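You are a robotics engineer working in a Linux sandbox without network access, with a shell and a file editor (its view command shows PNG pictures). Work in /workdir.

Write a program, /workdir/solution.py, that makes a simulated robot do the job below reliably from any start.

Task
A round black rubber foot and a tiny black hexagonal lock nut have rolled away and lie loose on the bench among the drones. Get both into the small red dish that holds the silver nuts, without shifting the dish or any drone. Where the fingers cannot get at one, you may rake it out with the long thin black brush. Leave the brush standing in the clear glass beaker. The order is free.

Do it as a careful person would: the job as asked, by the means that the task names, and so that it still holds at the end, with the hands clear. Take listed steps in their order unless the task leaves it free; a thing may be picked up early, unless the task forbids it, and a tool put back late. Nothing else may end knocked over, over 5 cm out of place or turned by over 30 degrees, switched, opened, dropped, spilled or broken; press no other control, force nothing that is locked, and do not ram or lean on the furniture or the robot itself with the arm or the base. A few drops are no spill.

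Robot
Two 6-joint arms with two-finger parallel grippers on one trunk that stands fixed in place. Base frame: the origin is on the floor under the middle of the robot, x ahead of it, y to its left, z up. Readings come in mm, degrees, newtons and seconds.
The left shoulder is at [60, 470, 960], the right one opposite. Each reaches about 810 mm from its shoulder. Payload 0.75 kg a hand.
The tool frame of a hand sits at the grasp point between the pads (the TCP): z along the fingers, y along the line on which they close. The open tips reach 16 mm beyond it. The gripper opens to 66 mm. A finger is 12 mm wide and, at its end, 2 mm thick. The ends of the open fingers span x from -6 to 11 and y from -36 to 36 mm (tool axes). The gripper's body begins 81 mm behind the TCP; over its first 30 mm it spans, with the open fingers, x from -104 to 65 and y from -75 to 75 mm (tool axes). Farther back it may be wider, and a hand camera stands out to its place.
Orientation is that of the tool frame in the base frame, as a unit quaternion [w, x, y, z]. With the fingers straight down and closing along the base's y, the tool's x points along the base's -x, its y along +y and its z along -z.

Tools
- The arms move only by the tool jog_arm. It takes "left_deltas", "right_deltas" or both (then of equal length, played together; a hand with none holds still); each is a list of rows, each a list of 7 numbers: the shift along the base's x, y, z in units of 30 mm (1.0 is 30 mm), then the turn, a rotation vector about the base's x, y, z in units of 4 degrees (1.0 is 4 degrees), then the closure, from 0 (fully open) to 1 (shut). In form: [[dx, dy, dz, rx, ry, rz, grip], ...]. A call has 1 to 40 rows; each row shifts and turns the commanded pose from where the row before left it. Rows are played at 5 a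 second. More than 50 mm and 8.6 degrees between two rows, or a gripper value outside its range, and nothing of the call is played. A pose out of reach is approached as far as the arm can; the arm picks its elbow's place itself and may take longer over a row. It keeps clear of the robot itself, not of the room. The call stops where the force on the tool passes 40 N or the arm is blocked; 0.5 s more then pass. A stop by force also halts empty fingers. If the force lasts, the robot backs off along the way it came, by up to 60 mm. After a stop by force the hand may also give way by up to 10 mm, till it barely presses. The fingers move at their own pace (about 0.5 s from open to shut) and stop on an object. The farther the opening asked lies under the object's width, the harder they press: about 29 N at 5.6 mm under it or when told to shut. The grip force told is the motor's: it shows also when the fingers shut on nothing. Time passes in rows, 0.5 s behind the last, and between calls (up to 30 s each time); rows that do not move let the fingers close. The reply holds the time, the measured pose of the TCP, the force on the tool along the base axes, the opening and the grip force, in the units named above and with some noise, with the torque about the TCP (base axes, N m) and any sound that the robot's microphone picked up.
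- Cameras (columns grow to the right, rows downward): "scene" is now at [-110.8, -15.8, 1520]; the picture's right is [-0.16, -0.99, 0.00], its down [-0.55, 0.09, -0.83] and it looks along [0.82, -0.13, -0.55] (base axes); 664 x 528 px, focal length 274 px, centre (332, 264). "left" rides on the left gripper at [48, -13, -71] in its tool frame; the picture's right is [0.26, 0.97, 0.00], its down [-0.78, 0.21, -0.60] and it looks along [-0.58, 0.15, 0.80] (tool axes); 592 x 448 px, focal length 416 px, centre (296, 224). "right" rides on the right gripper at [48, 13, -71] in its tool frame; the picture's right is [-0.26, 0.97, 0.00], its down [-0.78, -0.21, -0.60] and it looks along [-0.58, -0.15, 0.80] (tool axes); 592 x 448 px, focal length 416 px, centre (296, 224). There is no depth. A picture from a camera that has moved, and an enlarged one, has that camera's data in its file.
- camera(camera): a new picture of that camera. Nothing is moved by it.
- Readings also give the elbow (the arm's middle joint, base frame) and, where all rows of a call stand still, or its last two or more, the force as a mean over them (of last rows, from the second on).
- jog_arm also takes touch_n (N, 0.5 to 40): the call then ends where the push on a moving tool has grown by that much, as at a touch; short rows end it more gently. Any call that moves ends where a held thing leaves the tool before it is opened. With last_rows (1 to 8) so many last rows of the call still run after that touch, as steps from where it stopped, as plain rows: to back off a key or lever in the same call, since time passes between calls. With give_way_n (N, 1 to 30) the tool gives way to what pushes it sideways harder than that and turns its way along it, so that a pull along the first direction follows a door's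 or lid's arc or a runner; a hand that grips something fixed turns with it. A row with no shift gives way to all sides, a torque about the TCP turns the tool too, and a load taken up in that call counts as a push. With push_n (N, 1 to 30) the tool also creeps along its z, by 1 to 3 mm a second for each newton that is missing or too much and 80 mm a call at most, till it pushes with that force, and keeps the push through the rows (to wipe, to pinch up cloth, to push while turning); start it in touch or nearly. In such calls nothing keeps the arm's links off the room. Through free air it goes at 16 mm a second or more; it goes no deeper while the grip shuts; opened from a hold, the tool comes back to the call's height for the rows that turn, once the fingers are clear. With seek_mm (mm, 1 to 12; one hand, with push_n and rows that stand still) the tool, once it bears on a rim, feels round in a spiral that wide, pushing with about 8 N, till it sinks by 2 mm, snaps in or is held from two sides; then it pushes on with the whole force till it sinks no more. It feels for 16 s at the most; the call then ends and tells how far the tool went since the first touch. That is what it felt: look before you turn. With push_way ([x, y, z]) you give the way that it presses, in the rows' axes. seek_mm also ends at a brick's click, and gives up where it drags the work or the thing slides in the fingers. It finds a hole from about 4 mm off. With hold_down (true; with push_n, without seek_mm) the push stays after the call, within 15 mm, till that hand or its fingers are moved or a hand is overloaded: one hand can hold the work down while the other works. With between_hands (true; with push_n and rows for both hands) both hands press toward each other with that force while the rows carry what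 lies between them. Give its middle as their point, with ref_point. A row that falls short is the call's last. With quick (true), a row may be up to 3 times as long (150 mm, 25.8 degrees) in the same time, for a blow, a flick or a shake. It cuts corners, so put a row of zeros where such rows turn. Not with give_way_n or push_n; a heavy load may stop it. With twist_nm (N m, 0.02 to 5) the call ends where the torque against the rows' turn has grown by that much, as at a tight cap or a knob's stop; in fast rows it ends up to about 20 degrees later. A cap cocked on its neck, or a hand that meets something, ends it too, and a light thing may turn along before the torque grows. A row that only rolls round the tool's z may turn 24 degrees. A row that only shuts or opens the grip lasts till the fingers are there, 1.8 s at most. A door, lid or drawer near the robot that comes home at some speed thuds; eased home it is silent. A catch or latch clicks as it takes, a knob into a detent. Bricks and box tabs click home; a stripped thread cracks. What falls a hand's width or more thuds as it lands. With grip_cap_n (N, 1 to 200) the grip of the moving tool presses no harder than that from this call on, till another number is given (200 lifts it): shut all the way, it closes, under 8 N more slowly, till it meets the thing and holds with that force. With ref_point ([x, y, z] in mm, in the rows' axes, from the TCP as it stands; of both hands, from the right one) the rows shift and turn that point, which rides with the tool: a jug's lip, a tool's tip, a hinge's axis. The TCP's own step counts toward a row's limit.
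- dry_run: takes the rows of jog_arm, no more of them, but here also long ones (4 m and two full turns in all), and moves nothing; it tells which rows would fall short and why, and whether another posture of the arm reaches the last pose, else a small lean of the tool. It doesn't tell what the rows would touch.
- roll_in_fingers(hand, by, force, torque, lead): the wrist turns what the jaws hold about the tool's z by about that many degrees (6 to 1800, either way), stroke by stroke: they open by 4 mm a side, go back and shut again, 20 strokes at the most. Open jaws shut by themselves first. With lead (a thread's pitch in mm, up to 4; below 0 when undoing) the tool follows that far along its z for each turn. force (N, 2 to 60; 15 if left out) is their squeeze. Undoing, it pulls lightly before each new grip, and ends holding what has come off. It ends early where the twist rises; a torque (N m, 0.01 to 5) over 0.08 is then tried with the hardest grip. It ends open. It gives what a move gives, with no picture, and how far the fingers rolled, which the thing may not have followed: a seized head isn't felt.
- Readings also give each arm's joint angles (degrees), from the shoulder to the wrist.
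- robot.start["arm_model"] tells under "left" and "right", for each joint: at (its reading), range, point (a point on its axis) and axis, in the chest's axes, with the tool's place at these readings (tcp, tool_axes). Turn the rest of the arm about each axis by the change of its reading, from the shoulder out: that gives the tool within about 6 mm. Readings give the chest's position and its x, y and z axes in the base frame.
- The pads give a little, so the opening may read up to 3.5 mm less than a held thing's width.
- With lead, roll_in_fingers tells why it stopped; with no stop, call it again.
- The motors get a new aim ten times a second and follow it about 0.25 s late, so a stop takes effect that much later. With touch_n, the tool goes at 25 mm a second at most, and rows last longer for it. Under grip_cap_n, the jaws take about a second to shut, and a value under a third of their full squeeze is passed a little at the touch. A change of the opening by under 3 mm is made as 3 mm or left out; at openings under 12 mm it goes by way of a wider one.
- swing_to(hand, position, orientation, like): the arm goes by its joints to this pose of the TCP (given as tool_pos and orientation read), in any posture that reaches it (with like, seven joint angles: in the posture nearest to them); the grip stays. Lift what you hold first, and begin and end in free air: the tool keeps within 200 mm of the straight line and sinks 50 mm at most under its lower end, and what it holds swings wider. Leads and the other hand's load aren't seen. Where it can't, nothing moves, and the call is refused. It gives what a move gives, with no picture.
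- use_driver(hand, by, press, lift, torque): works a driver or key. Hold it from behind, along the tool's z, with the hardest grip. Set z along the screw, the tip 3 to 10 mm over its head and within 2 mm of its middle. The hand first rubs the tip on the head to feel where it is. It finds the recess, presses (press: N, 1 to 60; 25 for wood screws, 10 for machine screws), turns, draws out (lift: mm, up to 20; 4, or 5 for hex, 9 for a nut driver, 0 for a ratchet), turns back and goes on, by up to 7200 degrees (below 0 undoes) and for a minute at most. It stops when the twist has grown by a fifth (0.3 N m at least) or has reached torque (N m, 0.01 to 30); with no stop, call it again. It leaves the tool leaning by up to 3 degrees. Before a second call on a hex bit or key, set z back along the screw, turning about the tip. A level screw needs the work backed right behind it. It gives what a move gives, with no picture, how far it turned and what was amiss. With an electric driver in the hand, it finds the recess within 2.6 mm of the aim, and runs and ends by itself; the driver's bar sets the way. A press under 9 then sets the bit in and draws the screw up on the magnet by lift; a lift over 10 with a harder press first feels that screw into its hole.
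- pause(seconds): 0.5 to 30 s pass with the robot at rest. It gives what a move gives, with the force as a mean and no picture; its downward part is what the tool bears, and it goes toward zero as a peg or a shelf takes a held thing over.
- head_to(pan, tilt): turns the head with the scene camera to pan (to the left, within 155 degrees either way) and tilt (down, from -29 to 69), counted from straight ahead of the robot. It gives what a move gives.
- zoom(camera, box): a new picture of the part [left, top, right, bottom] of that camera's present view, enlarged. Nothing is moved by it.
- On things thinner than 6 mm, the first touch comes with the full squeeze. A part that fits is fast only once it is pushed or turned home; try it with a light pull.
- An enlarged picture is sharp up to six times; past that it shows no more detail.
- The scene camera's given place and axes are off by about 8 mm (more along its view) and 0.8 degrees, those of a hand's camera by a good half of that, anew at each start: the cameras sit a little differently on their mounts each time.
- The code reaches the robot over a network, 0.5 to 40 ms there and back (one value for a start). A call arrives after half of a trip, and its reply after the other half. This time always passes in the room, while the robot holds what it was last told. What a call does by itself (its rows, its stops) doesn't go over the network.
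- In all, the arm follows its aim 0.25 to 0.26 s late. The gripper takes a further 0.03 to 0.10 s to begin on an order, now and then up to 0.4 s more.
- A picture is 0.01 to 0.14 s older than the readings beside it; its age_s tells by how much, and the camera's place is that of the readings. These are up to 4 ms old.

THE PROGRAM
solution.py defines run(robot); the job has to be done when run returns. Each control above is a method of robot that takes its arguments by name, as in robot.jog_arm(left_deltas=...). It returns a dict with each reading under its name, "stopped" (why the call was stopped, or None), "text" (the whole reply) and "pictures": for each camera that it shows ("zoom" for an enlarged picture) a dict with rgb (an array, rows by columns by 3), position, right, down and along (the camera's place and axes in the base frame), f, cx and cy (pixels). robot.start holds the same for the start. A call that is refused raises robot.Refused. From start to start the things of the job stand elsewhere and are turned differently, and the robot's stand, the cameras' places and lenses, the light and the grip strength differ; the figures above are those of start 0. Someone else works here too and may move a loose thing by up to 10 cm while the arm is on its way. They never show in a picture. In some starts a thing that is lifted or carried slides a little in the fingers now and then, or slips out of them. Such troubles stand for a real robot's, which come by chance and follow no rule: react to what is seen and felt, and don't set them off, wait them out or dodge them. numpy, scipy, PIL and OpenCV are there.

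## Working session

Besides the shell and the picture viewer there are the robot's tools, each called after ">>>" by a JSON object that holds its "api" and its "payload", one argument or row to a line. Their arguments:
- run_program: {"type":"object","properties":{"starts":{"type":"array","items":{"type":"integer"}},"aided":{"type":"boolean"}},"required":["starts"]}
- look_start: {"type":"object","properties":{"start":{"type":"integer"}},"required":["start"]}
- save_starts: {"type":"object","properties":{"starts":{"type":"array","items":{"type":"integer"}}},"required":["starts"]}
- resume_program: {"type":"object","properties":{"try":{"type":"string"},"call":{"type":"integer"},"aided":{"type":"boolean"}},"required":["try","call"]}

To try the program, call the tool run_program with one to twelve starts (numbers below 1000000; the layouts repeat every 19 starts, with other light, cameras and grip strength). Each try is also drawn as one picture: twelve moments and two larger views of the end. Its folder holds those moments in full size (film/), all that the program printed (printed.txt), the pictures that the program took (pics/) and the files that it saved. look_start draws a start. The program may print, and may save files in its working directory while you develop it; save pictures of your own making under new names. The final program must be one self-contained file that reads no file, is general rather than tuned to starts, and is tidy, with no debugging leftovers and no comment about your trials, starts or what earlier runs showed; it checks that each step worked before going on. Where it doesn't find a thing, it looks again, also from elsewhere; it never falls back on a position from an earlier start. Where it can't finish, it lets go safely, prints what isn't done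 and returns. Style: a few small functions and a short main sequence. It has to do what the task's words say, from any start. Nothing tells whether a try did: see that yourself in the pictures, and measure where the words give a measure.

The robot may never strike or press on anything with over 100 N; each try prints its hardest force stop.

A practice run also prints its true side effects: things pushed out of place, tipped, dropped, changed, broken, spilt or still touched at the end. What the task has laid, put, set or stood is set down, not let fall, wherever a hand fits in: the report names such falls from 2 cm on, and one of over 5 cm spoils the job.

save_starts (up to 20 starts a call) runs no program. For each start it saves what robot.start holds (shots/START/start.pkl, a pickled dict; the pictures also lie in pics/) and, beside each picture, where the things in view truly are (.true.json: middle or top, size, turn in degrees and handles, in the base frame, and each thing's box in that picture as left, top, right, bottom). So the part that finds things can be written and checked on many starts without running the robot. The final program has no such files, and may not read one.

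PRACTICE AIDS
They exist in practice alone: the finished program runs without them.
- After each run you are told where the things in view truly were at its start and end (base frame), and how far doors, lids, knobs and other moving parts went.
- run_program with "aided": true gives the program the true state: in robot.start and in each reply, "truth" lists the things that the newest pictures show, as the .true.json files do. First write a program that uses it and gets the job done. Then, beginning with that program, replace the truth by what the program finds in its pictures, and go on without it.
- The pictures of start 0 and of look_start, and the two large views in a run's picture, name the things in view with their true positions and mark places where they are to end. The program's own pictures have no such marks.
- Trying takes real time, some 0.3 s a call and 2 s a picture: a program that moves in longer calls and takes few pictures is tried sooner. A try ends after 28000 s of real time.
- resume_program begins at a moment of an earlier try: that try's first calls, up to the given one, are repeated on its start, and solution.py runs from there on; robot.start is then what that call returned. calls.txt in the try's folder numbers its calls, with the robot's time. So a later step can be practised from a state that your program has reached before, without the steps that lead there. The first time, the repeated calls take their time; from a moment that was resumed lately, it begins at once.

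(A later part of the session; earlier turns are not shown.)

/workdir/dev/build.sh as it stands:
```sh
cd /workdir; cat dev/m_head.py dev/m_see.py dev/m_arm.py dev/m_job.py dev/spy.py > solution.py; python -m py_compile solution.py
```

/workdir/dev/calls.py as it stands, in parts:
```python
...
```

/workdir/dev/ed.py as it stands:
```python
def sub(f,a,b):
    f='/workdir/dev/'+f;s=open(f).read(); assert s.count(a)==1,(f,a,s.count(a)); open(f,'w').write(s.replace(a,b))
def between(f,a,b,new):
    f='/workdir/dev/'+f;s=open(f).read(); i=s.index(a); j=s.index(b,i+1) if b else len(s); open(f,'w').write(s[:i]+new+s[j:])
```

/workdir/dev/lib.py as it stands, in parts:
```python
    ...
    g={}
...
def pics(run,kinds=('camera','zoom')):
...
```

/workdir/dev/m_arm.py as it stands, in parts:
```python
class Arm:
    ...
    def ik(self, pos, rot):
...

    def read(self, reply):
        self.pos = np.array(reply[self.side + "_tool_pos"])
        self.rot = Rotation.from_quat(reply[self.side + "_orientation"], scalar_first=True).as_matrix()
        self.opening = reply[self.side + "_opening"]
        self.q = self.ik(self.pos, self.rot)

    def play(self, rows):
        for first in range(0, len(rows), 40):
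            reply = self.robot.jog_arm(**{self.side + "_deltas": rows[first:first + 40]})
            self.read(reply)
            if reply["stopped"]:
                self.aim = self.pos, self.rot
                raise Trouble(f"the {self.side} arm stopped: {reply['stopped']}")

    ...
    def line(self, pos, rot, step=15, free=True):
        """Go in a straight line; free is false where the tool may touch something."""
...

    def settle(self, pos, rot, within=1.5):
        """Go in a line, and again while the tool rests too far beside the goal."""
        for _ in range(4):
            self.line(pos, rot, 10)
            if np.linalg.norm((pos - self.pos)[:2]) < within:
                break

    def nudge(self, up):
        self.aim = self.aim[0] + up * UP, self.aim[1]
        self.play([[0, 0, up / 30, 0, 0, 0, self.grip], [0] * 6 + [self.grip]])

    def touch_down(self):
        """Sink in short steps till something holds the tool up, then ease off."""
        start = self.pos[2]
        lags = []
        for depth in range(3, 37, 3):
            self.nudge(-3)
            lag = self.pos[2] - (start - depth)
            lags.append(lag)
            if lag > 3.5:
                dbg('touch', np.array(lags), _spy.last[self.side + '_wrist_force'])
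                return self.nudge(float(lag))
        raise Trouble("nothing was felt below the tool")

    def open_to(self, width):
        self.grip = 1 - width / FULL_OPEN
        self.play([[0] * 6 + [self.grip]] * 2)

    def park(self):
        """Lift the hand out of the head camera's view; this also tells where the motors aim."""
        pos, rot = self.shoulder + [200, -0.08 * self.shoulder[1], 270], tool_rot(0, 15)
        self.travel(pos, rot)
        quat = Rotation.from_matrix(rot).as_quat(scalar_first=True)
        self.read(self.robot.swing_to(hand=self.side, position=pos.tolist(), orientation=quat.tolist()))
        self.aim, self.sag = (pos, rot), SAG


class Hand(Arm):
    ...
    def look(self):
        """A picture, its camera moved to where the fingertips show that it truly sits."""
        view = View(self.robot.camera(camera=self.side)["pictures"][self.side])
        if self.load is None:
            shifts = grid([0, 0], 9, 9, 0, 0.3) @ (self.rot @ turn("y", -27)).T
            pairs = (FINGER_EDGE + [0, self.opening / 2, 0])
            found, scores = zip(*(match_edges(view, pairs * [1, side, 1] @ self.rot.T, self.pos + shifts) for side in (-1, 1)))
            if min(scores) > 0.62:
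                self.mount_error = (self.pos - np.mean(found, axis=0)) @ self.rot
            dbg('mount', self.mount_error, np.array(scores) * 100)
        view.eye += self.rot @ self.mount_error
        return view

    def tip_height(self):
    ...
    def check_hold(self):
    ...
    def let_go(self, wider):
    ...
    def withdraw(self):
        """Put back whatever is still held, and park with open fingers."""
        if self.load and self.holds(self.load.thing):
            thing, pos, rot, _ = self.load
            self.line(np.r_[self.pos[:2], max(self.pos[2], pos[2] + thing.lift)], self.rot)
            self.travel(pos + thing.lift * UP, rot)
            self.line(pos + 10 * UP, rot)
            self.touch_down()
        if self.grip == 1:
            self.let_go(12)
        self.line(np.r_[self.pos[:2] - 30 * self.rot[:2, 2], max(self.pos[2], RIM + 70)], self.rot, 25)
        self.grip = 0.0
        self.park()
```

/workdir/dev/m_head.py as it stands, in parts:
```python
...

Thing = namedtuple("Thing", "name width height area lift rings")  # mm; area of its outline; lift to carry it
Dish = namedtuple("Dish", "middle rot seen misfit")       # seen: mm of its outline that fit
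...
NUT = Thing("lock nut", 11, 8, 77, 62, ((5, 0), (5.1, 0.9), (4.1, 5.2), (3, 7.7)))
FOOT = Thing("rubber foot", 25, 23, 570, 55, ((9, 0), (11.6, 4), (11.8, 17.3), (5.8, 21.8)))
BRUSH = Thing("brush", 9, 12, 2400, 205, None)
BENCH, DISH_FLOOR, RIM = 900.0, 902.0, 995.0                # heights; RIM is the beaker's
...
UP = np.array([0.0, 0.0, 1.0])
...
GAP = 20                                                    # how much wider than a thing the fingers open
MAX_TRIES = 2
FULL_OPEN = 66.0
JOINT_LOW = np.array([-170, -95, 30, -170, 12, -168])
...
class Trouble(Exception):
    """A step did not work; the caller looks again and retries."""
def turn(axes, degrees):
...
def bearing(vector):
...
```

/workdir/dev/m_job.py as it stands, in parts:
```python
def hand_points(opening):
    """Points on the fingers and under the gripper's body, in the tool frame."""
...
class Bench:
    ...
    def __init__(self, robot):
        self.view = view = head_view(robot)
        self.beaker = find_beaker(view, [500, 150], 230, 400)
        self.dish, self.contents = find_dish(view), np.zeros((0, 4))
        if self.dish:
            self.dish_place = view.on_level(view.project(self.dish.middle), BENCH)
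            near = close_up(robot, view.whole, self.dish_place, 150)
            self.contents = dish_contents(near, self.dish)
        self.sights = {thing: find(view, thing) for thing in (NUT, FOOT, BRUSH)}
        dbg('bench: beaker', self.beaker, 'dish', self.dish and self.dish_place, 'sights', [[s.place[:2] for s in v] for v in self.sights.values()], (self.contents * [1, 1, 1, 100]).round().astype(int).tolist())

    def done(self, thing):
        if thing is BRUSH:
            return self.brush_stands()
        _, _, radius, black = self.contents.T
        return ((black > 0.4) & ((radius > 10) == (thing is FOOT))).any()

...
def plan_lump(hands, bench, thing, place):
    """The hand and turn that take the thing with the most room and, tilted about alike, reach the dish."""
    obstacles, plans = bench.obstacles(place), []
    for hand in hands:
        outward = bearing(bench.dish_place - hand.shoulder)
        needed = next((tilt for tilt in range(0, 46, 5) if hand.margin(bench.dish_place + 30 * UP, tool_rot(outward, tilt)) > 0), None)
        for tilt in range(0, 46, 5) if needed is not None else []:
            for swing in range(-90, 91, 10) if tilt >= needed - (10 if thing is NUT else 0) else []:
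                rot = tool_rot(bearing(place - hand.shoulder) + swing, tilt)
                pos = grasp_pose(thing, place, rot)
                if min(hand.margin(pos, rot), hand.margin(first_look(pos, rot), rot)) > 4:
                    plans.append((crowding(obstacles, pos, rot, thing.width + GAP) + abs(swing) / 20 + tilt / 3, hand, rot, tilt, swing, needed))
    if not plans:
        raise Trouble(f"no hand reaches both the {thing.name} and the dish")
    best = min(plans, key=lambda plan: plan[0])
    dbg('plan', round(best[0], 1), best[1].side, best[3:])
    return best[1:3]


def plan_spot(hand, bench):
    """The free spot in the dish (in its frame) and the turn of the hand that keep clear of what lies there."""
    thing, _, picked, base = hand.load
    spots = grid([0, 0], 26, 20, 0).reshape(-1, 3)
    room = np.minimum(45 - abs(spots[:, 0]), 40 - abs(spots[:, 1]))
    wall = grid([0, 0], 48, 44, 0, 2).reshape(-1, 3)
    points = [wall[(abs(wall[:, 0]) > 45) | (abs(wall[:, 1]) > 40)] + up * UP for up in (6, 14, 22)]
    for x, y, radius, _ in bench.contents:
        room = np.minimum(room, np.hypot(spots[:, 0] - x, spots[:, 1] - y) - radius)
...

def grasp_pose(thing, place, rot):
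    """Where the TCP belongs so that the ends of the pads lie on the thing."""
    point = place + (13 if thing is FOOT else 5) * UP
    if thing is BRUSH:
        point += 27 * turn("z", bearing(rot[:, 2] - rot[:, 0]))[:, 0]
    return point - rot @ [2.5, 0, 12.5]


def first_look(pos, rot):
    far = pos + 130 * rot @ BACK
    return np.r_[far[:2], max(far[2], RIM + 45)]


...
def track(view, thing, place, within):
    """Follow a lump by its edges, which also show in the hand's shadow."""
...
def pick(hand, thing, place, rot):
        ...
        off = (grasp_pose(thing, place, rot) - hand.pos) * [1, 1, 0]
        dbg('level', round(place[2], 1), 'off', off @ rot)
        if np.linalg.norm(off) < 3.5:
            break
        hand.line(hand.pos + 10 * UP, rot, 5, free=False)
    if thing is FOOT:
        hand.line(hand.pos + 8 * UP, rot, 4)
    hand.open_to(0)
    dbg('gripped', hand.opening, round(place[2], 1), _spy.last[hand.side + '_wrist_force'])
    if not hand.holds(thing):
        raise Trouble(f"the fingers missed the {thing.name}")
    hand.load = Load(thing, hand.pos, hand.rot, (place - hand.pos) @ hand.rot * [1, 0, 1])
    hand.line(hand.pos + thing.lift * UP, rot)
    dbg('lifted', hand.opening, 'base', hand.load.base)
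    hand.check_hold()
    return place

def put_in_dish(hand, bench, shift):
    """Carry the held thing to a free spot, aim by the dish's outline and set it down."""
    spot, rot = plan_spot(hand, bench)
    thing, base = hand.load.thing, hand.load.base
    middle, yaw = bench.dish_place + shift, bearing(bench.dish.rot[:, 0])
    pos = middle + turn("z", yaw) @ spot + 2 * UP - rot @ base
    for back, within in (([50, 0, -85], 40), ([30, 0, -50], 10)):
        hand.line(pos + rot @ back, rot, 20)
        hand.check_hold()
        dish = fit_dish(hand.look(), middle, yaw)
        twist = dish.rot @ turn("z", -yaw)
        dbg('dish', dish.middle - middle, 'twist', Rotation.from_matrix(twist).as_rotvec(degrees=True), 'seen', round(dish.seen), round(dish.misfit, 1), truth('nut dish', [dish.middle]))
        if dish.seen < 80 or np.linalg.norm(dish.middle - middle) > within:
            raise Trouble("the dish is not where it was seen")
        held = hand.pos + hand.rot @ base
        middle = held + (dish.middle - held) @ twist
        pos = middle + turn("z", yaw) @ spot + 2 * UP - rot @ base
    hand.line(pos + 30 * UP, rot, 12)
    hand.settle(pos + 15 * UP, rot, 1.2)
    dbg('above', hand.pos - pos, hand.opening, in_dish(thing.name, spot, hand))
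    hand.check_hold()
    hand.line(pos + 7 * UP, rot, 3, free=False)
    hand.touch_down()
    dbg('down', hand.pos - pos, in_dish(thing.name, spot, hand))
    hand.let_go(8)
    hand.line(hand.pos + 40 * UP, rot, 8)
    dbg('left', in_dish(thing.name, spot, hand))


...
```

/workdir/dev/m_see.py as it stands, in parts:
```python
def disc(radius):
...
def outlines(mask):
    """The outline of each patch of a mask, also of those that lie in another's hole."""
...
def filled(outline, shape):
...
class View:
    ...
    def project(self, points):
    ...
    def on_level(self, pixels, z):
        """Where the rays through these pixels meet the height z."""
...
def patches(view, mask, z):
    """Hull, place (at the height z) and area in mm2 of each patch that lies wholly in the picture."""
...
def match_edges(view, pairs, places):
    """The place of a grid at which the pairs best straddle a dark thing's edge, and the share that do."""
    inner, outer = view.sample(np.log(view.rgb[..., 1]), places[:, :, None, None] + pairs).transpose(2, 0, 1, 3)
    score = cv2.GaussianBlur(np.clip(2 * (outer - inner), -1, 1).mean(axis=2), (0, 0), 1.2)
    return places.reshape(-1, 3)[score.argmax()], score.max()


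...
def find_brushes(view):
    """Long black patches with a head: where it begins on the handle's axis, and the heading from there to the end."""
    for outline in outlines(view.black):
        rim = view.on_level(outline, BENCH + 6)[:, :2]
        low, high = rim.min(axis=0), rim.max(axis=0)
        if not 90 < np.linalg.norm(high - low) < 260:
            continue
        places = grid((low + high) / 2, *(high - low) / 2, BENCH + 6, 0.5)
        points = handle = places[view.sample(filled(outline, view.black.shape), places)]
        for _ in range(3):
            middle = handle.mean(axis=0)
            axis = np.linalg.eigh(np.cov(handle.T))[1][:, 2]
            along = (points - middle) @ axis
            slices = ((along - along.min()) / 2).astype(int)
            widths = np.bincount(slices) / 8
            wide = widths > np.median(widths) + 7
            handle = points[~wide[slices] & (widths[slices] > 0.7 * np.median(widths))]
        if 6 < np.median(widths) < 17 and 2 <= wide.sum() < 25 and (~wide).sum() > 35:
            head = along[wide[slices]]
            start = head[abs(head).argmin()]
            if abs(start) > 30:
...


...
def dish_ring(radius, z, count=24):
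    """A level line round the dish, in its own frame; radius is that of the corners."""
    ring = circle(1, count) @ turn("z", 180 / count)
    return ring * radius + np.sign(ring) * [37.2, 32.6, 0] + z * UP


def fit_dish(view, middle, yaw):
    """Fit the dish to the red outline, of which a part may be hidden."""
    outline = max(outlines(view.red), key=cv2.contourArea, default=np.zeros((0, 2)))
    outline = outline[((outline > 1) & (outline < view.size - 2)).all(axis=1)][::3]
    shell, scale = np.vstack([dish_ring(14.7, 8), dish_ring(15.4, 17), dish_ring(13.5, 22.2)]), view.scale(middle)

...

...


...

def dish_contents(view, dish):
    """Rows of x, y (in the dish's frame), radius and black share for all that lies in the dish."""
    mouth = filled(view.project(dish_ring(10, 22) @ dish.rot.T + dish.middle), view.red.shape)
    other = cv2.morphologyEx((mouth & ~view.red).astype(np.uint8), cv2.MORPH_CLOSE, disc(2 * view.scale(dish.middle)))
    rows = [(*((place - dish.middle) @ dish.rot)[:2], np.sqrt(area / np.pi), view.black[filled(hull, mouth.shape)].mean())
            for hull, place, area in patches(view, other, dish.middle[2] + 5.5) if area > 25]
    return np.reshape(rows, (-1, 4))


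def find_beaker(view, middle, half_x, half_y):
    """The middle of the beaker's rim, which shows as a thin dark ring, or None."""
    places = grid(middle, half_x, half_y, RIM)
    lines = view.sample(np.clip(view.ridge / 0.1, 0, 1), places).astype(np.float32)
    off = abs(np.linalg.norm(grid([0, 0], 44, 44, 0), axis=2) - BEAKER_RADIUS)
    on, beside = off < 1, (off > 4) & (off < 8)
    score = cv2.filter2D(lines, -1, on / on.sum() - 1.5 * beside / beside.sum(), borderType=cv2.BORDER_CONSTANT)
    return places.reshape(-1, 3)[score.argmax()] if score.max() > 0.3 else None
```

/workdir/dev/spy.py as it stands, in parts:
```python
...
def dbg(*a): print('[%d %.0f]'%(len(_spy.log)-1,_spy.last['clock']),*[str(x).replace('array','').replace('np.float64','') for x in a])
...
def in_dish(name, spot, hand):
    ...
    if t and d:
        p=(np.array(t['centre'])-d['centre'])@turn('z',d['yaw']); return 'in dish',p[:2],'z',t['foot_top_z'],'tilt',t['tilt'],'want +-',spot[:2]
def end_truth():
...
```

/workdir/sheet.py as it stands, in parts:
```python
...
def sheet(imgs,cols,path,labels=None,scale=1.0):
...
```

View /tmp/a.png

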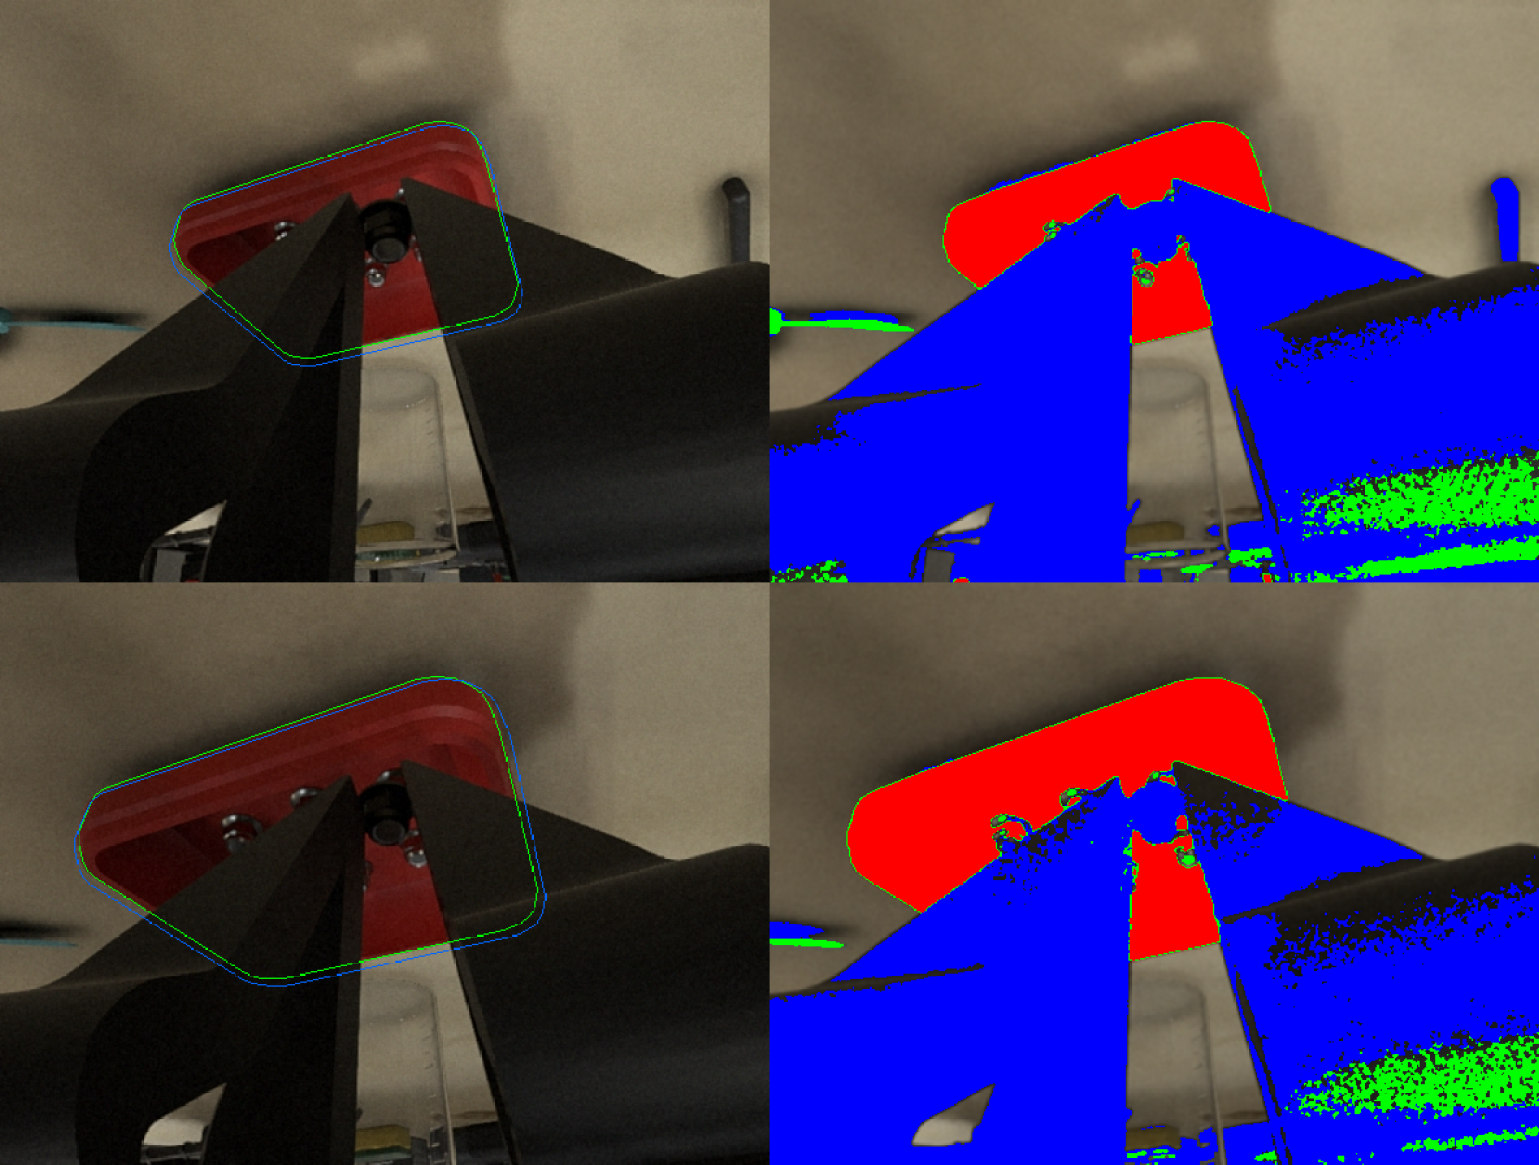

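```bash
cd /workdir/dev; python - <<'E'
from ed import *
sub('m_arm.py','''            if min(scores) > 0.62:
                self.mount_error = (self.pos - np.mean(found, axis=0)) @ self.rot
''','''            if min(scores) > 0.62:
                nearer = (found[1] - found[0]) @ self.rot[:, 1] / (self.opening + 5)
                self.mount_error = (self.pos - np.mean(found, axis=0) + nearer * (self.pos + 10 * self.rot[:, 2] - view.eye)) @ self.rot
''')
sub('m_arm.py','''    def read(self, reply):''','''    def within_reach(self, pos, rot):
        """pos, drawn in toward the shoulder as far as the arm needs."""
        while self.ik(pos, rot)[2] < JOINT_LOW[2]:
            pos = pos + (self.shoulder - pos) * [0.01, 0.01, 0]
        return pos

    def read(self, reply):''')
sub('m_arm.py','self.line(np.r_[self.pos[:2] - 30 * self.rot[:2, 2], max(self.pos[2], RIM + 70)], self.rot, 25)','self.line(self.within_reach(np.r_[self.pos[:2] - 30 * self.rot[:2, 2], max(self.pos[2], RIM + 70)], self.rot), self.rot, 25)')
sub('m_see.py','''    outline = max(outlines(view.red), key=cv2.contourArea, default=np.zeros((0, 2)))
''','''    outline = np.vstack([np.zeros((0, 2))] + [part for part in outlines(view.red) if len(part) > 100])
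    outline = outline[np.linalg.norm(view.on_level(outline, middle[2] + 15) - middle, axis=1) < 130]
''')
sub('m_see.py','[37.2, 32.6, 0]','[36.3, 31.7, 0]')
sub('m_job.py','''    hand.let_go(8)
''','''    if thing is NUT:
        hand.line(hand.pos + 2.5 * UP, rot)
        dbg('eased', hand.pos - pos, in_dish(thing.name, spot, hand))
    hand.let_go(5 + thing.width / 8)
''')
sub('spy.py',"return 'in dish',p[:2],'z',t['foot_top_z'],'tilt',t['tilt'],'want +-',spot[:2]","return 'err',min((p*s-spot for s in (1,-1)),key=lambda e:np.linalg.norm(e[:2]))[:2],'z',t['foot_top_z'][0],'tilt',t['tilt'],'dish',d['centre'][:2]")
E
cd ..; sh dev/build.sh; python dev/replay.py 012 | head -30
```

```text
[10 9] bench: beaker [587. 106. 995.] dish [519.4 -29.2 900. ] sights [[([ 417.4, -268.1])], [([ 490. , -170.4])], [([395.5, 146. ])]] [[23, 14, 5, 1], [21, -12, 5, 2], [0, 17, 6, 4], [-2, -19, 5, 5], [-23, 15, 5, 7], [-29, -17, 5, 4]]
[10 9] plan 18.5 right (10, -80, 20)
[13 15] mount [ 1.8 -0.8 -1.3] [89.8 95.2]
[13 15] locate lock nut [([-14.1,   5.7])] ('true', [410.0, -263.0, 904.0], 0, [([-6.7,  0.6])])
[13 15] track [ 0.  -0.5  0. ] 71
[15 17] mount [ 1.6 -0.7 -0.9] [97.9 89.3]
[15 17] track [ 3.5 -1.5  0. ] 85
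[21 23] touch [-0.6 -0.1  1.8  4.7] [2.6, 4.7, 21.4]
[23 24] mount [ 1.8 -0.4 -1.6] [95.1 93.6]
[23 24] track [ 1.  -0.5  0. ] 67
[23 24] level 900.2 off [-1.1  1.3  0.2]
[24 26] gripped 9.4 900.2 [-3.4, -0.6, 8.5]
[25 27] lifted 9.4 base [ 2.   0.  16.8]
[25 27] spot [22.  1.  0.] cost,more,swing,clear,room [-1.7 10.  30.   6.2  7.7]
[27 33] dish [ 2.2 -5.  -2.9] twist [-1.2  0.7 -1.6] seen 200 49.2 ('true', [513.0, -24.0, 911.0], 0, [([-0.9, -7. ])])
[29 35] dish [ 2.4 -2.6 -2. ] twist [-1.   1.  -1.4] seen 211 70.8 ('true', [513.0, -24.0, 911.0], 0, [([ 0.4, -6.9])])
[34 41] above [2.7 3.2 7.9] 9.4 ('err', ([-1.5, -2.8]), 'z', 909.0, 'tilt', 10, 'dish', [513.0, -24.0])
[37 44] touch [0.8 3.6] [19.3, 17.7, 6.1]
[38 45] down [4.4 3.5 2.2] ('err', ([-3.3, -4.1]), 'z', 903.0, 'tilt', 11, 'dish', [513.0, -24.0])
[39 46] eased [3.5 2.6 2.4] ('err', ([-2.5, -3. ]), 'z', 903.0, 'tilt', 10, 'dish', [513.0, -24.0])
[41 49] left ('err', ([-3.3, -4.1]), 'z', 902.0, 'tilt', 0, 'dish', [511.0, -24.0])
log differs at 41: swing_to
```

>>> {"api": "run_program", "payload": {
  "starts": [0],
  "aided": true
}}

```text
start 0: the program ran to its end; ended at 102 s after 100 calls; force stops 0; side effects: none; picture: runs/013_start0/film.png
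truly, at the start (base frame, mm): rubber foot middle [480.0, -165.0, 911.0], turned -97.0 degrees; nut dish middle [513.0, -24.0, 911.0], turned 171.0 degrees; lock nut middle [410.0, -263.0, 904.0], turned -70.0 degrees; flux brush middle [397.0, 102.0, 906.0], turned -90.0 degrees; lab beaker middle [582.0, 111.0, 947.0], turned -136.0 degrees; propeller nut middle [441.0, -225.0, 938.0], turned -90.0 degrees; long-range drone motor middle [441.0, -225.0, 920.0], turned to 0.0 degrees (shut 0.0, open 360.0); spare nut middle [487.0, -34.0, 906.0], turned -154.0 degrees; spare nut middle [494.0, -9.0, 906.0], turned 177.0 degrees; spare nut middle [510.0, -41.0, 906.0], turned -140.0 degrees; spare nut middle [518.0, -6.0, 906.0], turned -166.0 degrees; spare nut middle [533.0, -43.0, 906.0], turned -174.0 degrees; spare nut middle [544.0, -12.0, 906.0], turned -170.0 degrees; screw-on propeller middle [373.0, -475.0, 1000.0], turned -90.0 degrees; cargo drone motor middle [379.0, -486.0, 987.0], turned to -0.0 degrees (shut 0.0, open 360.0); long-range drone middle [535.0, -355.0, 945.0], turned -94.0 degrees
truly, at the end (base frame, mm): rubber foot middle [521.0, -24.0, 913.0], turned -87.0 degrees; nut dish middle [515.0, -22.0, 911.0], turned 171.0 degrees; lock nut middle [429.0, 3.0, 904.0], turned -41.0 degrees; flux brush middle [397.0, 102.0, 906.0], turned -90.0 degrees; lab beaker middle [582.0, 111.0, 947.0], turned -136.0 degrees; cargo drone tracking ball middle [412.0, -559.0, 1109.0], turned 178.0 degrees; cargo drone tracking ball middle [411.0, -543.0, 1076.0], turned 178.0 degrees; screw-on propeller middle [373.0, -475.0, 1000.0], turned -90.0 degrees; cargo drone motor middle [379.0, -486.0, 987.0], turned to -0.0 degrees (shut 0.0, open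 360.0); spare nut middle [496.0, -7.0, 906.0], turned 177.0 degrees; spare nut middle [519.0, -4.0, 906.0], turned -166.0 degrees; spare nut middle [489.0, -32.0, 906.0], turned -154.0 degrees; spare nut middle [545.0, -10.0, 906.0], turned -170.0 degrees; spare nut middle [511.0, -39.0, 906.0], turned -140.0 degrees; spare nut middle [535.0, -42.0, 906.0], turned -174.0 degrees; propeller nut middle [412.0, -468.0, 938.0], turned -90.0 degrees
truly, parts that move: long-range drone motor turns from 0 (shut) to 360 (open) degrees: 0 at the start, 0 to 0 on the way, 0 at the end; cargo drone motor turns from 0 (shut) to 360 (open) degrees: -0 at the start, -0 to -0 on the way, -0 at the end; cargo drone motor turns from 0 (shut) to 360 (open) degrees: -0 at the start, -0 to -0 on the way, -0 at the end; long-range drone motor turns from 0 (shut) to 360 (open) degrees: 0 at the start, 0 to 0 on the way, 0 at the end; cargo drone motor turns from 0 (shut) to 360 (open) degrees: -0 at the start, -0 to -0 on the way, -0 at the end; long-range drone motor turns from 0 (shut) to 360 (open) degrees: 0 at the start, 0 to 0 on the way, 0 at the end; long-range drone motor turns from 0 (shut) to 360 (open) degrees: 0 at the start, 0 to 0 on the way, 0 at the end; cargo drone motor turns from 0 (shut) to 360 (open) degrees: -0 at the start, -0 to -0 on the way, -0 at the end
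solution.py:177: RuntimeWarning: Mean of empty slice.
  middle = handle.mean(axis=0)
  ret = um.true_divide(
  avg = a.mean(axis, **keepdims_kw)
solution.py:178: RuntimeWarning: Degrees of freedom <= 0 for slice
  axis = np.linalg.eigh(np.cov(handle.T))[1][:, 2]
  c *= np.true_divide(1, fact)
  c *= np.true_divide(1, fact)
```

```bash
cd /workdir; cat $(ls -d runs/* | tail -1)/dev.txt
```

```text
[10 9] bench: beaker [587. 106. 995.] dish [519.5 -29.  900. ] sights [[([ 417.6, -267.9])], [([ 490.2, -170.5])], [([395.1, 145.4])]] [[22, 15, 4, 0], [21, -12, 5, 2], [0, 17, 6, 4], [-2, -18, 5, 5], [-23, 15, 5, 5], [-29, -17, 5, 7]]
[10 9] plan 18.5 right (10, -80, 20)
[13 15] mount [ 1.9 -1.  -0.8] [89.1 95.5]
[13 15] locate lock nut [([-14.3,   5.5])] ('true', [410.0, -263.0, 904.0], 0, [([-6.7,  0.6])])
[13 15] track [ 0.  -0.5  0. ] 67
[15 17] mount [ 1.6 -0.7 -0.9] [97.7 88.7]
[15 17] track [ 3.5 -1.5  0. ] 84
[21 23] touch [0.2 0.4 1.5 4.4] [4.3, 5.9, 20.1]
[23 24] mount [ 2.  -0.4 -1.6] [94.4 95.3]
[23 24] track [11. 11.  0.] 14
Trouble: the lock nut is no longer before the fingers
[31 31] bench: beaker [587. 106. 995.] dish [519.5 -28.9 900. ] sights [[([ 385.5, -175.6])], [([ 490.2, -170.4])], [([395.8, 145.4])]] [[22, 15, 4, 0], [21, -12, 5, 2], [0, 17, 5, 4], [-2, -18, 5, 5], [-23, 15, 5, 7], [-29, -17, 5, 7]]
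[31 31] plan 3.3 right (10, 0, 20)
[34 35] mount [ 1.3  0.5 -1.1] [97.7 98.4]
[34 35] locate lock nut [([-14.8,  -1.3])] ('true', [378.0, -171.0, 904.0], 0, [([-7.4, -5.8])])
[34 35] track [0.5 0.5 0. ] 66
[36 37] mount [ 1.1  0.8 -1.2] [97.4 98.7]
[36 37] track [3.5 0.  0. ] 65
[42 44] touch [0.1 0.4 1.9 4.8] [2.6, 3.4, 18.8]
[44 45] mount [ 1.3  0.5 -1.1] [97.5 98.1]
[44 45] track [2.5 1.  0. ] 69
[44 45] level 899.8 off [-1.8 -0.6  0.3]
[45 46] gripped 0.0 899.8 [-5.5, -1.5, 5.5]
Trouble: the fingers missed the lock nut
[54 54] bench: beaker [587. 106. 995.] dish [519.6 -29.  900. ] sights [[([438. ,  -0.6])], [([ 490.2, -170.4])], [([395.9, 145.4])]] [[23, 14, 5, 1], [21, -12, 5, 3], [0, 17, 5, 3], [-2, -18, 5, 5], [-22, 15, 5, 7], [-29, -16, 5, 4]]
[54 54] plan 6.7 right (20, 0, 20)
[57 59] mount [ 1.3  0.5 -1.1] [86. 50.]
[57 59] locate rubber foot [([-17.3,  -0.3])] ('true', [480.0, -165.0, 911.0], 0, [([-7.1, -5.6])])
[57 59] track [0.5 0.  0. ] 95
[59 61] mount [ 1.3  0.7 -1.2] [93.5 94.2]
[59 61] track [4.5 0.5 0. ] 90
[65 68] touch [-0.1  0.2  1.3  4.1] [5.5, 3.1, 16.1]
[67 69] mount [ 1.5  0.9 -1.7] [95.8 97.4]
[67 69] track [2.5 0.5 0. ] 85
[67 69] level 899.6 off [-1.7  0.1  0.6]
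[69 71] gripped 20.9 899.6 [1.5, 2.0, -2.4]
[70 73] lifted 20.9 base [ 3.9  0.  23.2]
[70 73] spot [-10.   0.   0.] cost,more,swing,clear,room [-1.   5.   5.   1.2 14.5]
[72 74] dish [ 0.5 -2.4 -2.4] twist [-0.5  1.1 -1.3] seen 158 33.5 ('true', [513.0, -24.0, 911.0], 0, [([-2.7, -6.6])])
[74 76] dish [ 1.3 -1.  -2.1] twist [-0.8  1.8 -1.3] seen 188 57.1 ('true', [513.0, -24.0, 911.0], 0, [([-1.6, -6.1])])
[76 79] above [ 0.4 -0.4 16.2] 20.9 ('err', ([2.6, 1.9]), 'z', 918.0, 'tilt', 6, 'dish', [513.0, -24.0])
[81 84] touch [-1.2 -0.7  2.3  5.2] [11.8, 10.9, 13.6]
[82 85] down [ 0.1  2.  -0.2] ('err', ([4.7, 1.2]), 'z', 901.0, 'tilt', 6, 'dish', [515.0, -22.0])
[84 89] left ('err', ([3.8, 1. ]), 'z', 902.0, 'tilt', 0, 'dish', [515.0, -22.0])
[92 96] bench: beaker [587. 106. 995.] dish [521.1 -27.4 900. ] sights [[([437.7,  -0.5])], [], [([396. , 145.4])]] [[23, 14, 5, 1], [21, -12, 5, 4], [-14, -1, 20, 38]]
Trouble: the rubber foot or its place is not in sight
[97 96] bench: beaker [587. 106. 995.] dish [521.2 -27.5 900. ] sights [[([438. ,  -0.6])], [], [([396. , 145.4])]] [[23, 14, 5, 1], [21, -13, 5, 4], [-14, -1, 20, 38]]
[97 96] plan 1.0 left ((-54.620474555258525), 30, 0, -20)
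[100 102] mount [2.3 1.2 1.2] [76.5 70. ]
Traceback (most recent call last):
  File "solution.py", line 793, in run
    try: _run(spy)
         ~~~~^^^^^
  File "solution.py", line 747, in run
    put_in_beaker(hand, bench, inward, pick(hand, thing, sight.place, rot) - sight.place)
                                       ~~~~^^^^^^^^^^^^^^^^^^^^^^^^^^^^^^^
  File "solution.py", line 620, in pick
    place, rot = locate(hand, thing, place, rot, 50)
                 ~~~~~~^^^^^^^^^^^^^^^^^^^^^^^^^^^^^
  File "solution.py", line 596, in locate
    sights = find(view, thing)
  File "solution.py", line 194, in find
    return [sight for sight in sights if 200 < sight.place[0] < 700 and abs(sight.place[1]) < 440]
                               ^^^^^^
  File "solution.py", line 178, in find_brushes
    axis = np.linalg.eigh(np.cov(handle.T))[1][:, 2]
           ~~~~~~~~~~~~~~^^^^^^^^^^^^^^^^^^
numpy.linalg.LinAlgError: Eigenvalues did not converge
```

```bash
cd /workdir; python dev/calls.py 013 right 40 50 'lock nut';python dev/calls.py 013 right 76 85 'rubber foot' 'nut dish'; python - <<'E'
import sys;sys.path.insert(0,'/workdir/dev')
from lib import *
P,L=pics('013')
print(L[45][2]['text'][:1500])
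Q,_=pics('012')
sheet([P[44]['rgb'][50:300,180:450],Q[23]['rgb'][50:300,180:450],P[74]['rgb'][::2,::2],P[92]['rgb'][130:400,200:470]],4,'/tmp/a.png',['013 44','012 23','013 74','013 92'],1.7)
E
```

```text
40 jog_arm 2 [ 0.  0. -3.] 41.9 [375.4, -176.1, 918.4] F [3.0, 2.6, 6.9] o 31.0 0.0 {'lock nut': ([378.0, -171.0, 904.0], 0)} 
41 jog_arm 2 [ 0.  0. -3.] 42.9 [375.6, -175.9, 916.9] F [1.8, 1.6, 12.4] o 31.0 0.1 {'lock nut': ([378.0, -171.0, 904.0], 0)} 
42 jog_arm 2 [ 0.  0. -3.] 43.8 [375.7, -175.9, 916.8] F [2.6, 3.4, 18.8] o 31.0 0.1 {'lock nut': ([378.0, -171.0, 904.0], 0)} 
43 jog_arm 2 [0.  0.  4.8] 44.8 [375.6, -175.9, 916.8] F [-0.6, -0.1, 9.7] o 31.0 0.1 {'lock nut': ([378.0, -171.0, 904.0], 0)} 
45 jog_arm 2 [0. 0. 0.] 46.0 [372.7, -172.9, 916.9] F [-5.5, -1.5, 5.5] o 0.0 22.8 {'lock nut': ([429.0, 3.0, 904.0], 98)} 
46 jog_arm 2 [0. 0. 0.] 48.0 [373.6, -173.5, 916.8] F [2.0, 2.2, 3.3] o 11.9 0.1 {'lock nut': ([429.0, 3.0, 904.0], 98)} 
47 jog_arm 7 [ -7.6  -3.3 167.8] 49.9 [370.6, -177.6, 1064.7] F [-0.1, -0.8, -9.0] o 11.9 0.0 {'lock nut': ([429.0, 3.0, 904.0], 98)} 
48 jog_arm 13 [-119.1 -256.5  151.8] 53.0 [255.1, -432.7, 1233.5] F [8.3, 4.0, 7.8] o 65.9 0.0 {'lock nut': ([429.0, 3.0, 904.0], 98)} 
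49 swing_to 1 [0 0 0] 53.8 [258.6, -432.6, 1230.8] F [-1.1, -1.4, 0.8] o 65.9 0.0 {'lock nut': ([429.0, 3.0, 904.0], 98)} 
76 jog_arm 3 [-0.8 -0.5  2.2] 78.9 [518.0, -35.7, 938.8] F [19.5, 17.5, 3.4] o 20.9 28.5 {'rubber foot': ([520.0, -27.0, 930.0], 6), 'nut dish': ([513.0, -24.0, 911.0], 0)} 
77 jog_arm 5 [ -0.3   0.  -30.6] 80.5 [516.7, -35.2, 929.1] F [5.6, 4.0, 7.0] o 20.9 28.4 {'rubber foot': ([519.0, -26.0, 921.0], 6), 'nut dish': ([513.0, -24.0, 911.0], 0)} 
78 jog_arm 2 [ 0.  0. -3.] 81.4 [516.6, -34.2, 924.9] F [4.6, 3.2, 6.1] o 20.9 28.9 {'rubber foot': ([519.0, -25.0, 917.0], 6), 'nut dish': ([513.0, -24.0, 911.0], 0)} 
79 jog_arm 2 [ 0.  0. -3.] 82.3 [516.4, -34.4, 922.4] F [8.9, 7.3, 9.6] o 20.9 29.1 {'rubber foot': ([519.0, -25.0, 914.0], 6), 'nut dish': ([513.0, -24.0, 911.0], 0)} 
80 jog_arm 2 [ 0.  0. -3.] 83.3 [517.2, -33.5, 922.4] F [11.8, 10.5, 11.9] o 20.9 29.2 {'rubber foot': ([519.0, -25.0, 914.0], 6), 'nut dish': ([514.0, -23.0, 911.0], 0)} 
81 jog_arm 2 [ 0.  0. -3.] 84.2 [517.8, -33.2, 922.3] F [11.8, 10.9, 13.6] o 20.9 29.0 {'rubber foot': ([520.0, -24.0, 914.0], 6), 'nut dish': ([515.0, -22.0, 911.0], 0)} 
82 jog_arm 2 [0.  0.  5.2] 85.2 [517.7, -33.3, 922.4] F [-6.5, -8.0, 1.7] o 20.9 29.1 {'rubber foot': ([520.0, -24.0, 914.0], 6), 'nut dish': ([515.0, -22.0, 911.0], 0)} 
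83 jog_arm 2 [0. 0. 0.] 86.7 [516.9, -32.3, 922.4] F [-0.5, -1.4, 0.2] o 28.8 0.0 {'rubber foot': ([521.0, -24.0, 913.0], 0), 'nut dish': ([515.0, -22.0, 911.0], 0)} 
84 jog_arm 7 [-0.1  3.5 44.6] 88.7 [515.4, -30.6, 959.0] F [-14.8, -14.3, -4.5] o 28.8 0.1 {'rubber foot': ([521.0, -24.0, 913.0], 0), 'nut dish': ([515.0, -22.0, 911.0], 0)} 
85 jog_arm 6 [-19.7 -18.7 103.5] 90.4 [498.9, -46.3, 1054.2] F [2.5, 2.3, -0.9] o 28.8 0.0 {'rubber foot': ([521.0, -24.0, 913.0], 0), 'nut dish': ([515.0, -22.0, 911.0], 0)} 
clock: 46.0
left_tool_pos: [260.2, 432.2, 1228.0]
left_orientation: [0.127, 0.001, 0.992, 0.0]
left_wrist_force: [-1.0, 1.4, -1.2]
left_mean force: [-0.59, 0.96, -0.17]
left_moment: [-0.04, 0.02, -0.03]
left_opening: 65.9
left_finger_force: 0.1
left_joint angles: [14.2, -28.9, 0.0, 84.4, -3.8, 110.3, 12.3]
left_elbow: [-29.9, 493.0, 1250.8]
right_tool_pos: [372.7, -172.9, 916.9]
right_orientation: [0.081, -0.357, 0.93, 0.036]
right_wrist_force: [-5.5, -1.5, 5.5]
right_mean force: [-4.59, -1.07, 6.32]
right_moment: [0.18, 0.04, -0.07]
right_opening: 0.0
right_finger_force: 22.8
right_joint angles: [43.4, 12.7, 0.0, 102.2, 0.3, 55.0, 1.1]
right_elbow: [150.1, -385.1, 1240.1]
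right joints allow a turn about the tool's z of: [170.0, -170.0]
chest position: [-0.2, 0.0, 959.9]
chest axes: [[1.0, 0.0, 0.0001], [0.0, 1.0, -0.0001], [-0.0001, 0.0001, 1.0]]
head pan, tilt: [0.1, 47.0]
```

View /tmp/a.png

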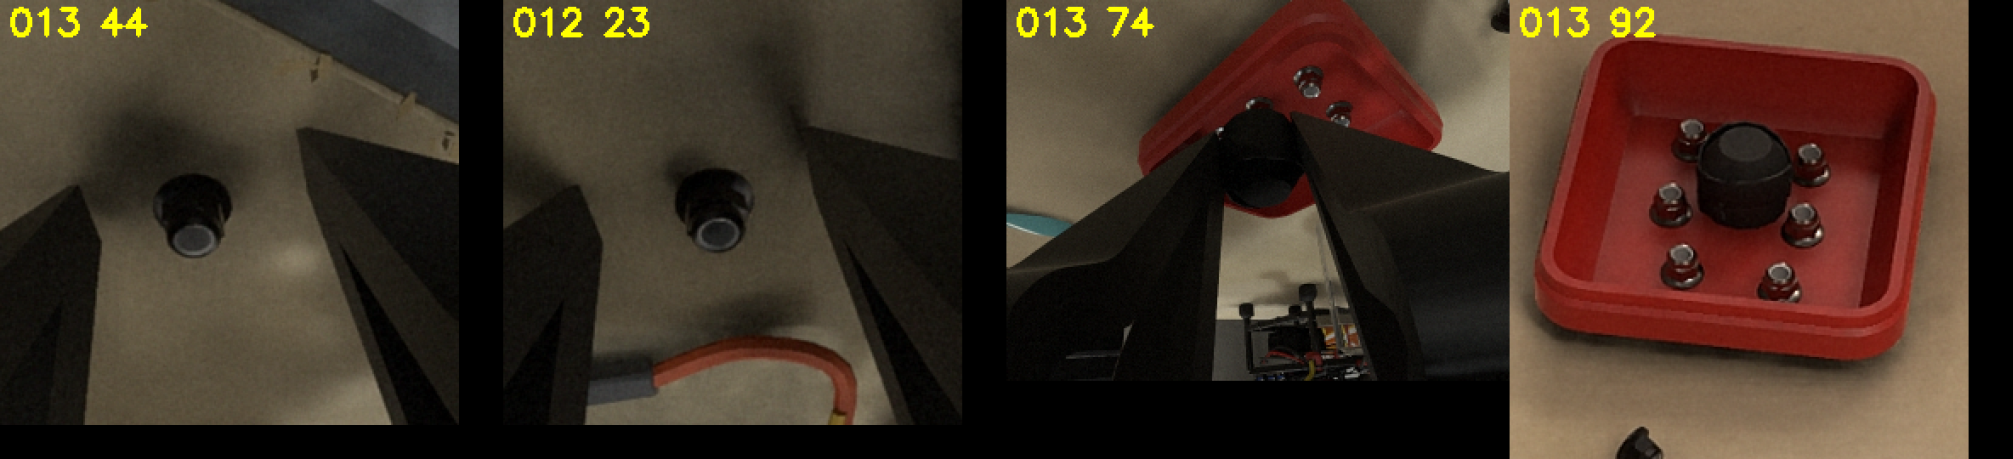

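```bash
cd /workdir/dev; python - <<'E'
from ed import *
sub('m_see.py','np.log(view.rgb[..., 1])','np.log(view.rgb.max(axis=2))')
sub('m_see.py','''        for _ in range(3):
            middle = handle.mean(axis=0)''','''        for _ in range(3):
            if len(handle) < 1000:
                break
            middle = handle.mean(axis=0)''')
sub('m_see.py',"if 6 < np.median(widths) < 17","if len(handle) >= 1000 and 6 < np.median(widths) < 17")
between('m_see.py','def dish_contents(','def find_beaker(','''def dish_contents(view, dish):
    """Rows of x, y (in the dish's frame), radius and 1 or 0 for the black and the other things in the dish."""
    mouth, scale = filled(view.project(dish_ring(10, 22) @ dish.rot.T + dish.middle), view.red.shape), view.scale(dish.middle)
    other = cv2.morphologyEx((mouth & ~view.red).astype(np.uint8), cv2.MORPH_CLOSE, disc(2 * scale))
    black = cv2.blur((mouth & view.black).astype(np.float32), (int(6 * scale),) * 2) > 0.55
    other = cv2.morphologyEx(other & ~cv2.dilate(black.astype(np.uint8), disc(2 * scale)), cv2.MORPH_OPEN, disc(1.5 * scale))
    rows = []
    for mask in (black, other):
        for hull, place, area in patches(view, mask, dish.middle[2] + 5.5):
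            radius = max(np.sqrt(area / np.pi), 5.3)
            place = view.on_level(view.project(place), dish.middle[2] + 0.9 * radius + 1)
            rows += [(*((place - dish.middle) @ dish.rot)[:2], radius, mask is black)] * int(area > 16)
    return np.reshape(rows, (-1, 4))


''')
sub('m_arm.py','''    def play(self, rows):''','''    def play(self, rows, **options):''')
sub('m_arm.py','''rows[first:first + 40]})''','''rows[first:first + 40]}, **options)''')
between('m_arm.py','    def nudge(','    def park(','''    def nudge(self, up):
        self.aim = self.aim[0] + up * UP, self.aim[1]
        self.play([[0, 0, float(up) / 30, 0, 0, 0, self.grip], [0] * 6 + [self.grip]])

    def lower_to(self, pos, rot):
        """Come down to pos from above, so that the joints' friction holds no surprise at the end."""
        self.settle(pos + 12 * UP, rot)
        self.line(pos + 5 * UP, rot, 3, free=False)
        for _ in range(2):
            if self.pos[2] > pos[2] + 0.5:
                self.nudge(max(pos[2] - self.pos[2], -6))

    def touch_down(self):
        """Sink in short steps till something holds the tool up, then ease off."""
        start = self.pos[2]
        lags = []
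        for depth in range(2, 37, 2):
            self.nudge(-2)
            lag = self.pos[2] - (start - depth)
            lags.append(lag)
            if lag > 2.5:
                dbg('touch', np.array(lags), _spy.last[self.side + '_wrist_force'])
                return self.nudge(lag)
        raise Trouble("nothing was felt below the tool")

    def open_to(self, width, **options):
        self.grip = 1 - float(width) / FULL_OPEN
        self.play([[0] * 6 + [self.grip]] * 2, **options)

''')
sub('m_arm.py','def settle(self, pos, rot, within=1.5):','def settle(self, pos, rot, within=1.5):')
f='m_job.py'
between(f,'    for _ in range(3):\n        pos = grasp_pose','    dbg(\'gripped\'','''    pos = grasp_pose(thing, place, rot)
    hand.lower_to(pos + (8 - thing.hover) * UP, rot)
    hand.touch_down()
    place = np.r_[place[:2], hand.tip_height()]
    if abs(place[2] - BENCH) > 16:
        raise Trouble("the fingers met something other than the bench")
    for attempt in range(4):
        place = place if thing is BRUSH else track(hand.look(), thing, place, 11)
        pos = grasp_pose(thing, place, rot)
        dbg('level', round(place[2], 1), 'off', (pos - hand.pos) @ turn('z', bearing(rot[:, 2] - rot[:, 0])))
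        if attempt and np.linalg.norm(pos - hand.pos) < 1 + thing.width / 10 or attempt == 3:
            break
        hand.line(hand.pos + 8 * UP, rot, 4, free=False)
        hand.lower_to(pos, rot)
    hand.open_to(0, grip_cap_n=6)
    dbg('soft', hand.opening, hand.pos - pos)
    hand.open_to(0, grip_cap_n=200)
''')
between(f,'def grasp_pose(','def first_look(','''def grasp_pose(thing, place, rot):
    """Where the TCP belongs so that the ends of the pads lie on the thing."""
    pos = place - rot @ [2.5, 0, 12 if thing is FOOT else 14]
    if thing is BRUSH:
        pos += 27 * turn("z", bearing(rot[:, 2] - rot[:, 0]))[:, 0]
    return np.r_[pos[:2], place[2] + thing.hover - (hand_points(thing.width + GAP) @ rot[2]).min()]


''')
between(f,"    hand.line(pos + 30 * UP, rot, 12)","    hand.line(hand.pos + 40 * UP","""    hand.line(pos + 30 * UP, rot, 12)
    hand.check_hold()
    hand.lower_to(pos + 5 * UP, rot)
    dbg('above', hand.pos - pos, hand.opening, in_dish(thing.name, spot, hand))
    hand.touch_down()
    dbg('down', hand.pos - pos, in_dish(thing.name, spot, hand))
    hand.let_go(5 + thing.width / 8)
""")
sub(f,"(self.contents * [1, 1, 1, 100]).round()","self.contents.round()")
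sub(f,"((black > 0.4) & ((radius > 10) == (thing is FOOT)))","((black > 0) & ((radius > 9) == (thing is FOOT)))")
sub('m_head.py','area lift rings','area hover lift rings')
sub('m_head.py','77, 62,','77, 1.2, 62,');sub('m_head.py','570, 55,','570, 9, 55,');sub('m_head.py','2400, 205,','2400, 1.2, 205,')
sub('m_head.py','MAX_TRIES = 2','MAX_TRIES = 3')
E
cd ..; sh dev/build.sh; python dev/replay.py 013 | grep -v mount | tail -22 | cut -c1-250
```

```text
[10 9] bench: beaker [587. 106. 995.] dish [519.5 -29.  900. ] sights [[([ 417.6, -267.9])], [([ 490.2, -170.5])], [([395.1, 145.4])]] [[22, 15, 5, 0], [21, -12, 5, 0], [1, 17, 5, 0], [-2, -18, 5, 0], [-24, 16, 5, 0], [-29, -16, 5, 0]]
[10 9] plan 18.5 right (10, -80, 20)
[13 15] locate lock nut [([-14.3,   5.5])] ('true', [410.0, -263.0, 904.0], 0, [([-6.7,  0.6])])
[13 15] track [ 0.  -0.5  0. ] 70
[15 17] track [ 3.5 -1.5  0. ] 86
[23 24] touch [-0.8 -1.6 -1.5  0.4  2.5  4.5] [0.1, -0.2, 11.7]
[25 24] track [11. 11.  0.] 14
Trouble: the lock nut is no longer before the fingers
[33 31] bench: beaker [587. 106. 995.] dish [519.5 -28.9 900. ] sights [[([ 385.5, -175.6])], [([ 490.2, -170.4])], [([395.8, 145.4])]] [[22, 15, 5, 0], [21, -12, 5, 0], [1, 17, 5, 0], [-2, -18, 5, 0], [-24, 16, 5, 0], [-29, -16, 5, 0]]
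[33 31] plan 3.3 right (10, 0, 20)
[36 35] locate lock nut [([-14.8,  -1.3])] ('true', [378.0, -171.0, 904.0], 0, [([-7.4, -5.8])])
[36 35] track [1.  0.5 0. ] 69
[38 37] track [3. 0. 0.] 68
[45 45] touch [-0.9 -1.6 -1.1  0.8  2.8] [-0.6, -0.1, 9.7]
[47 45] track [2.5 1.  0. ] 72
[47 45] level 899.8 off [ 1.5 -0.6  1.2]
log differs at 48: camera
```

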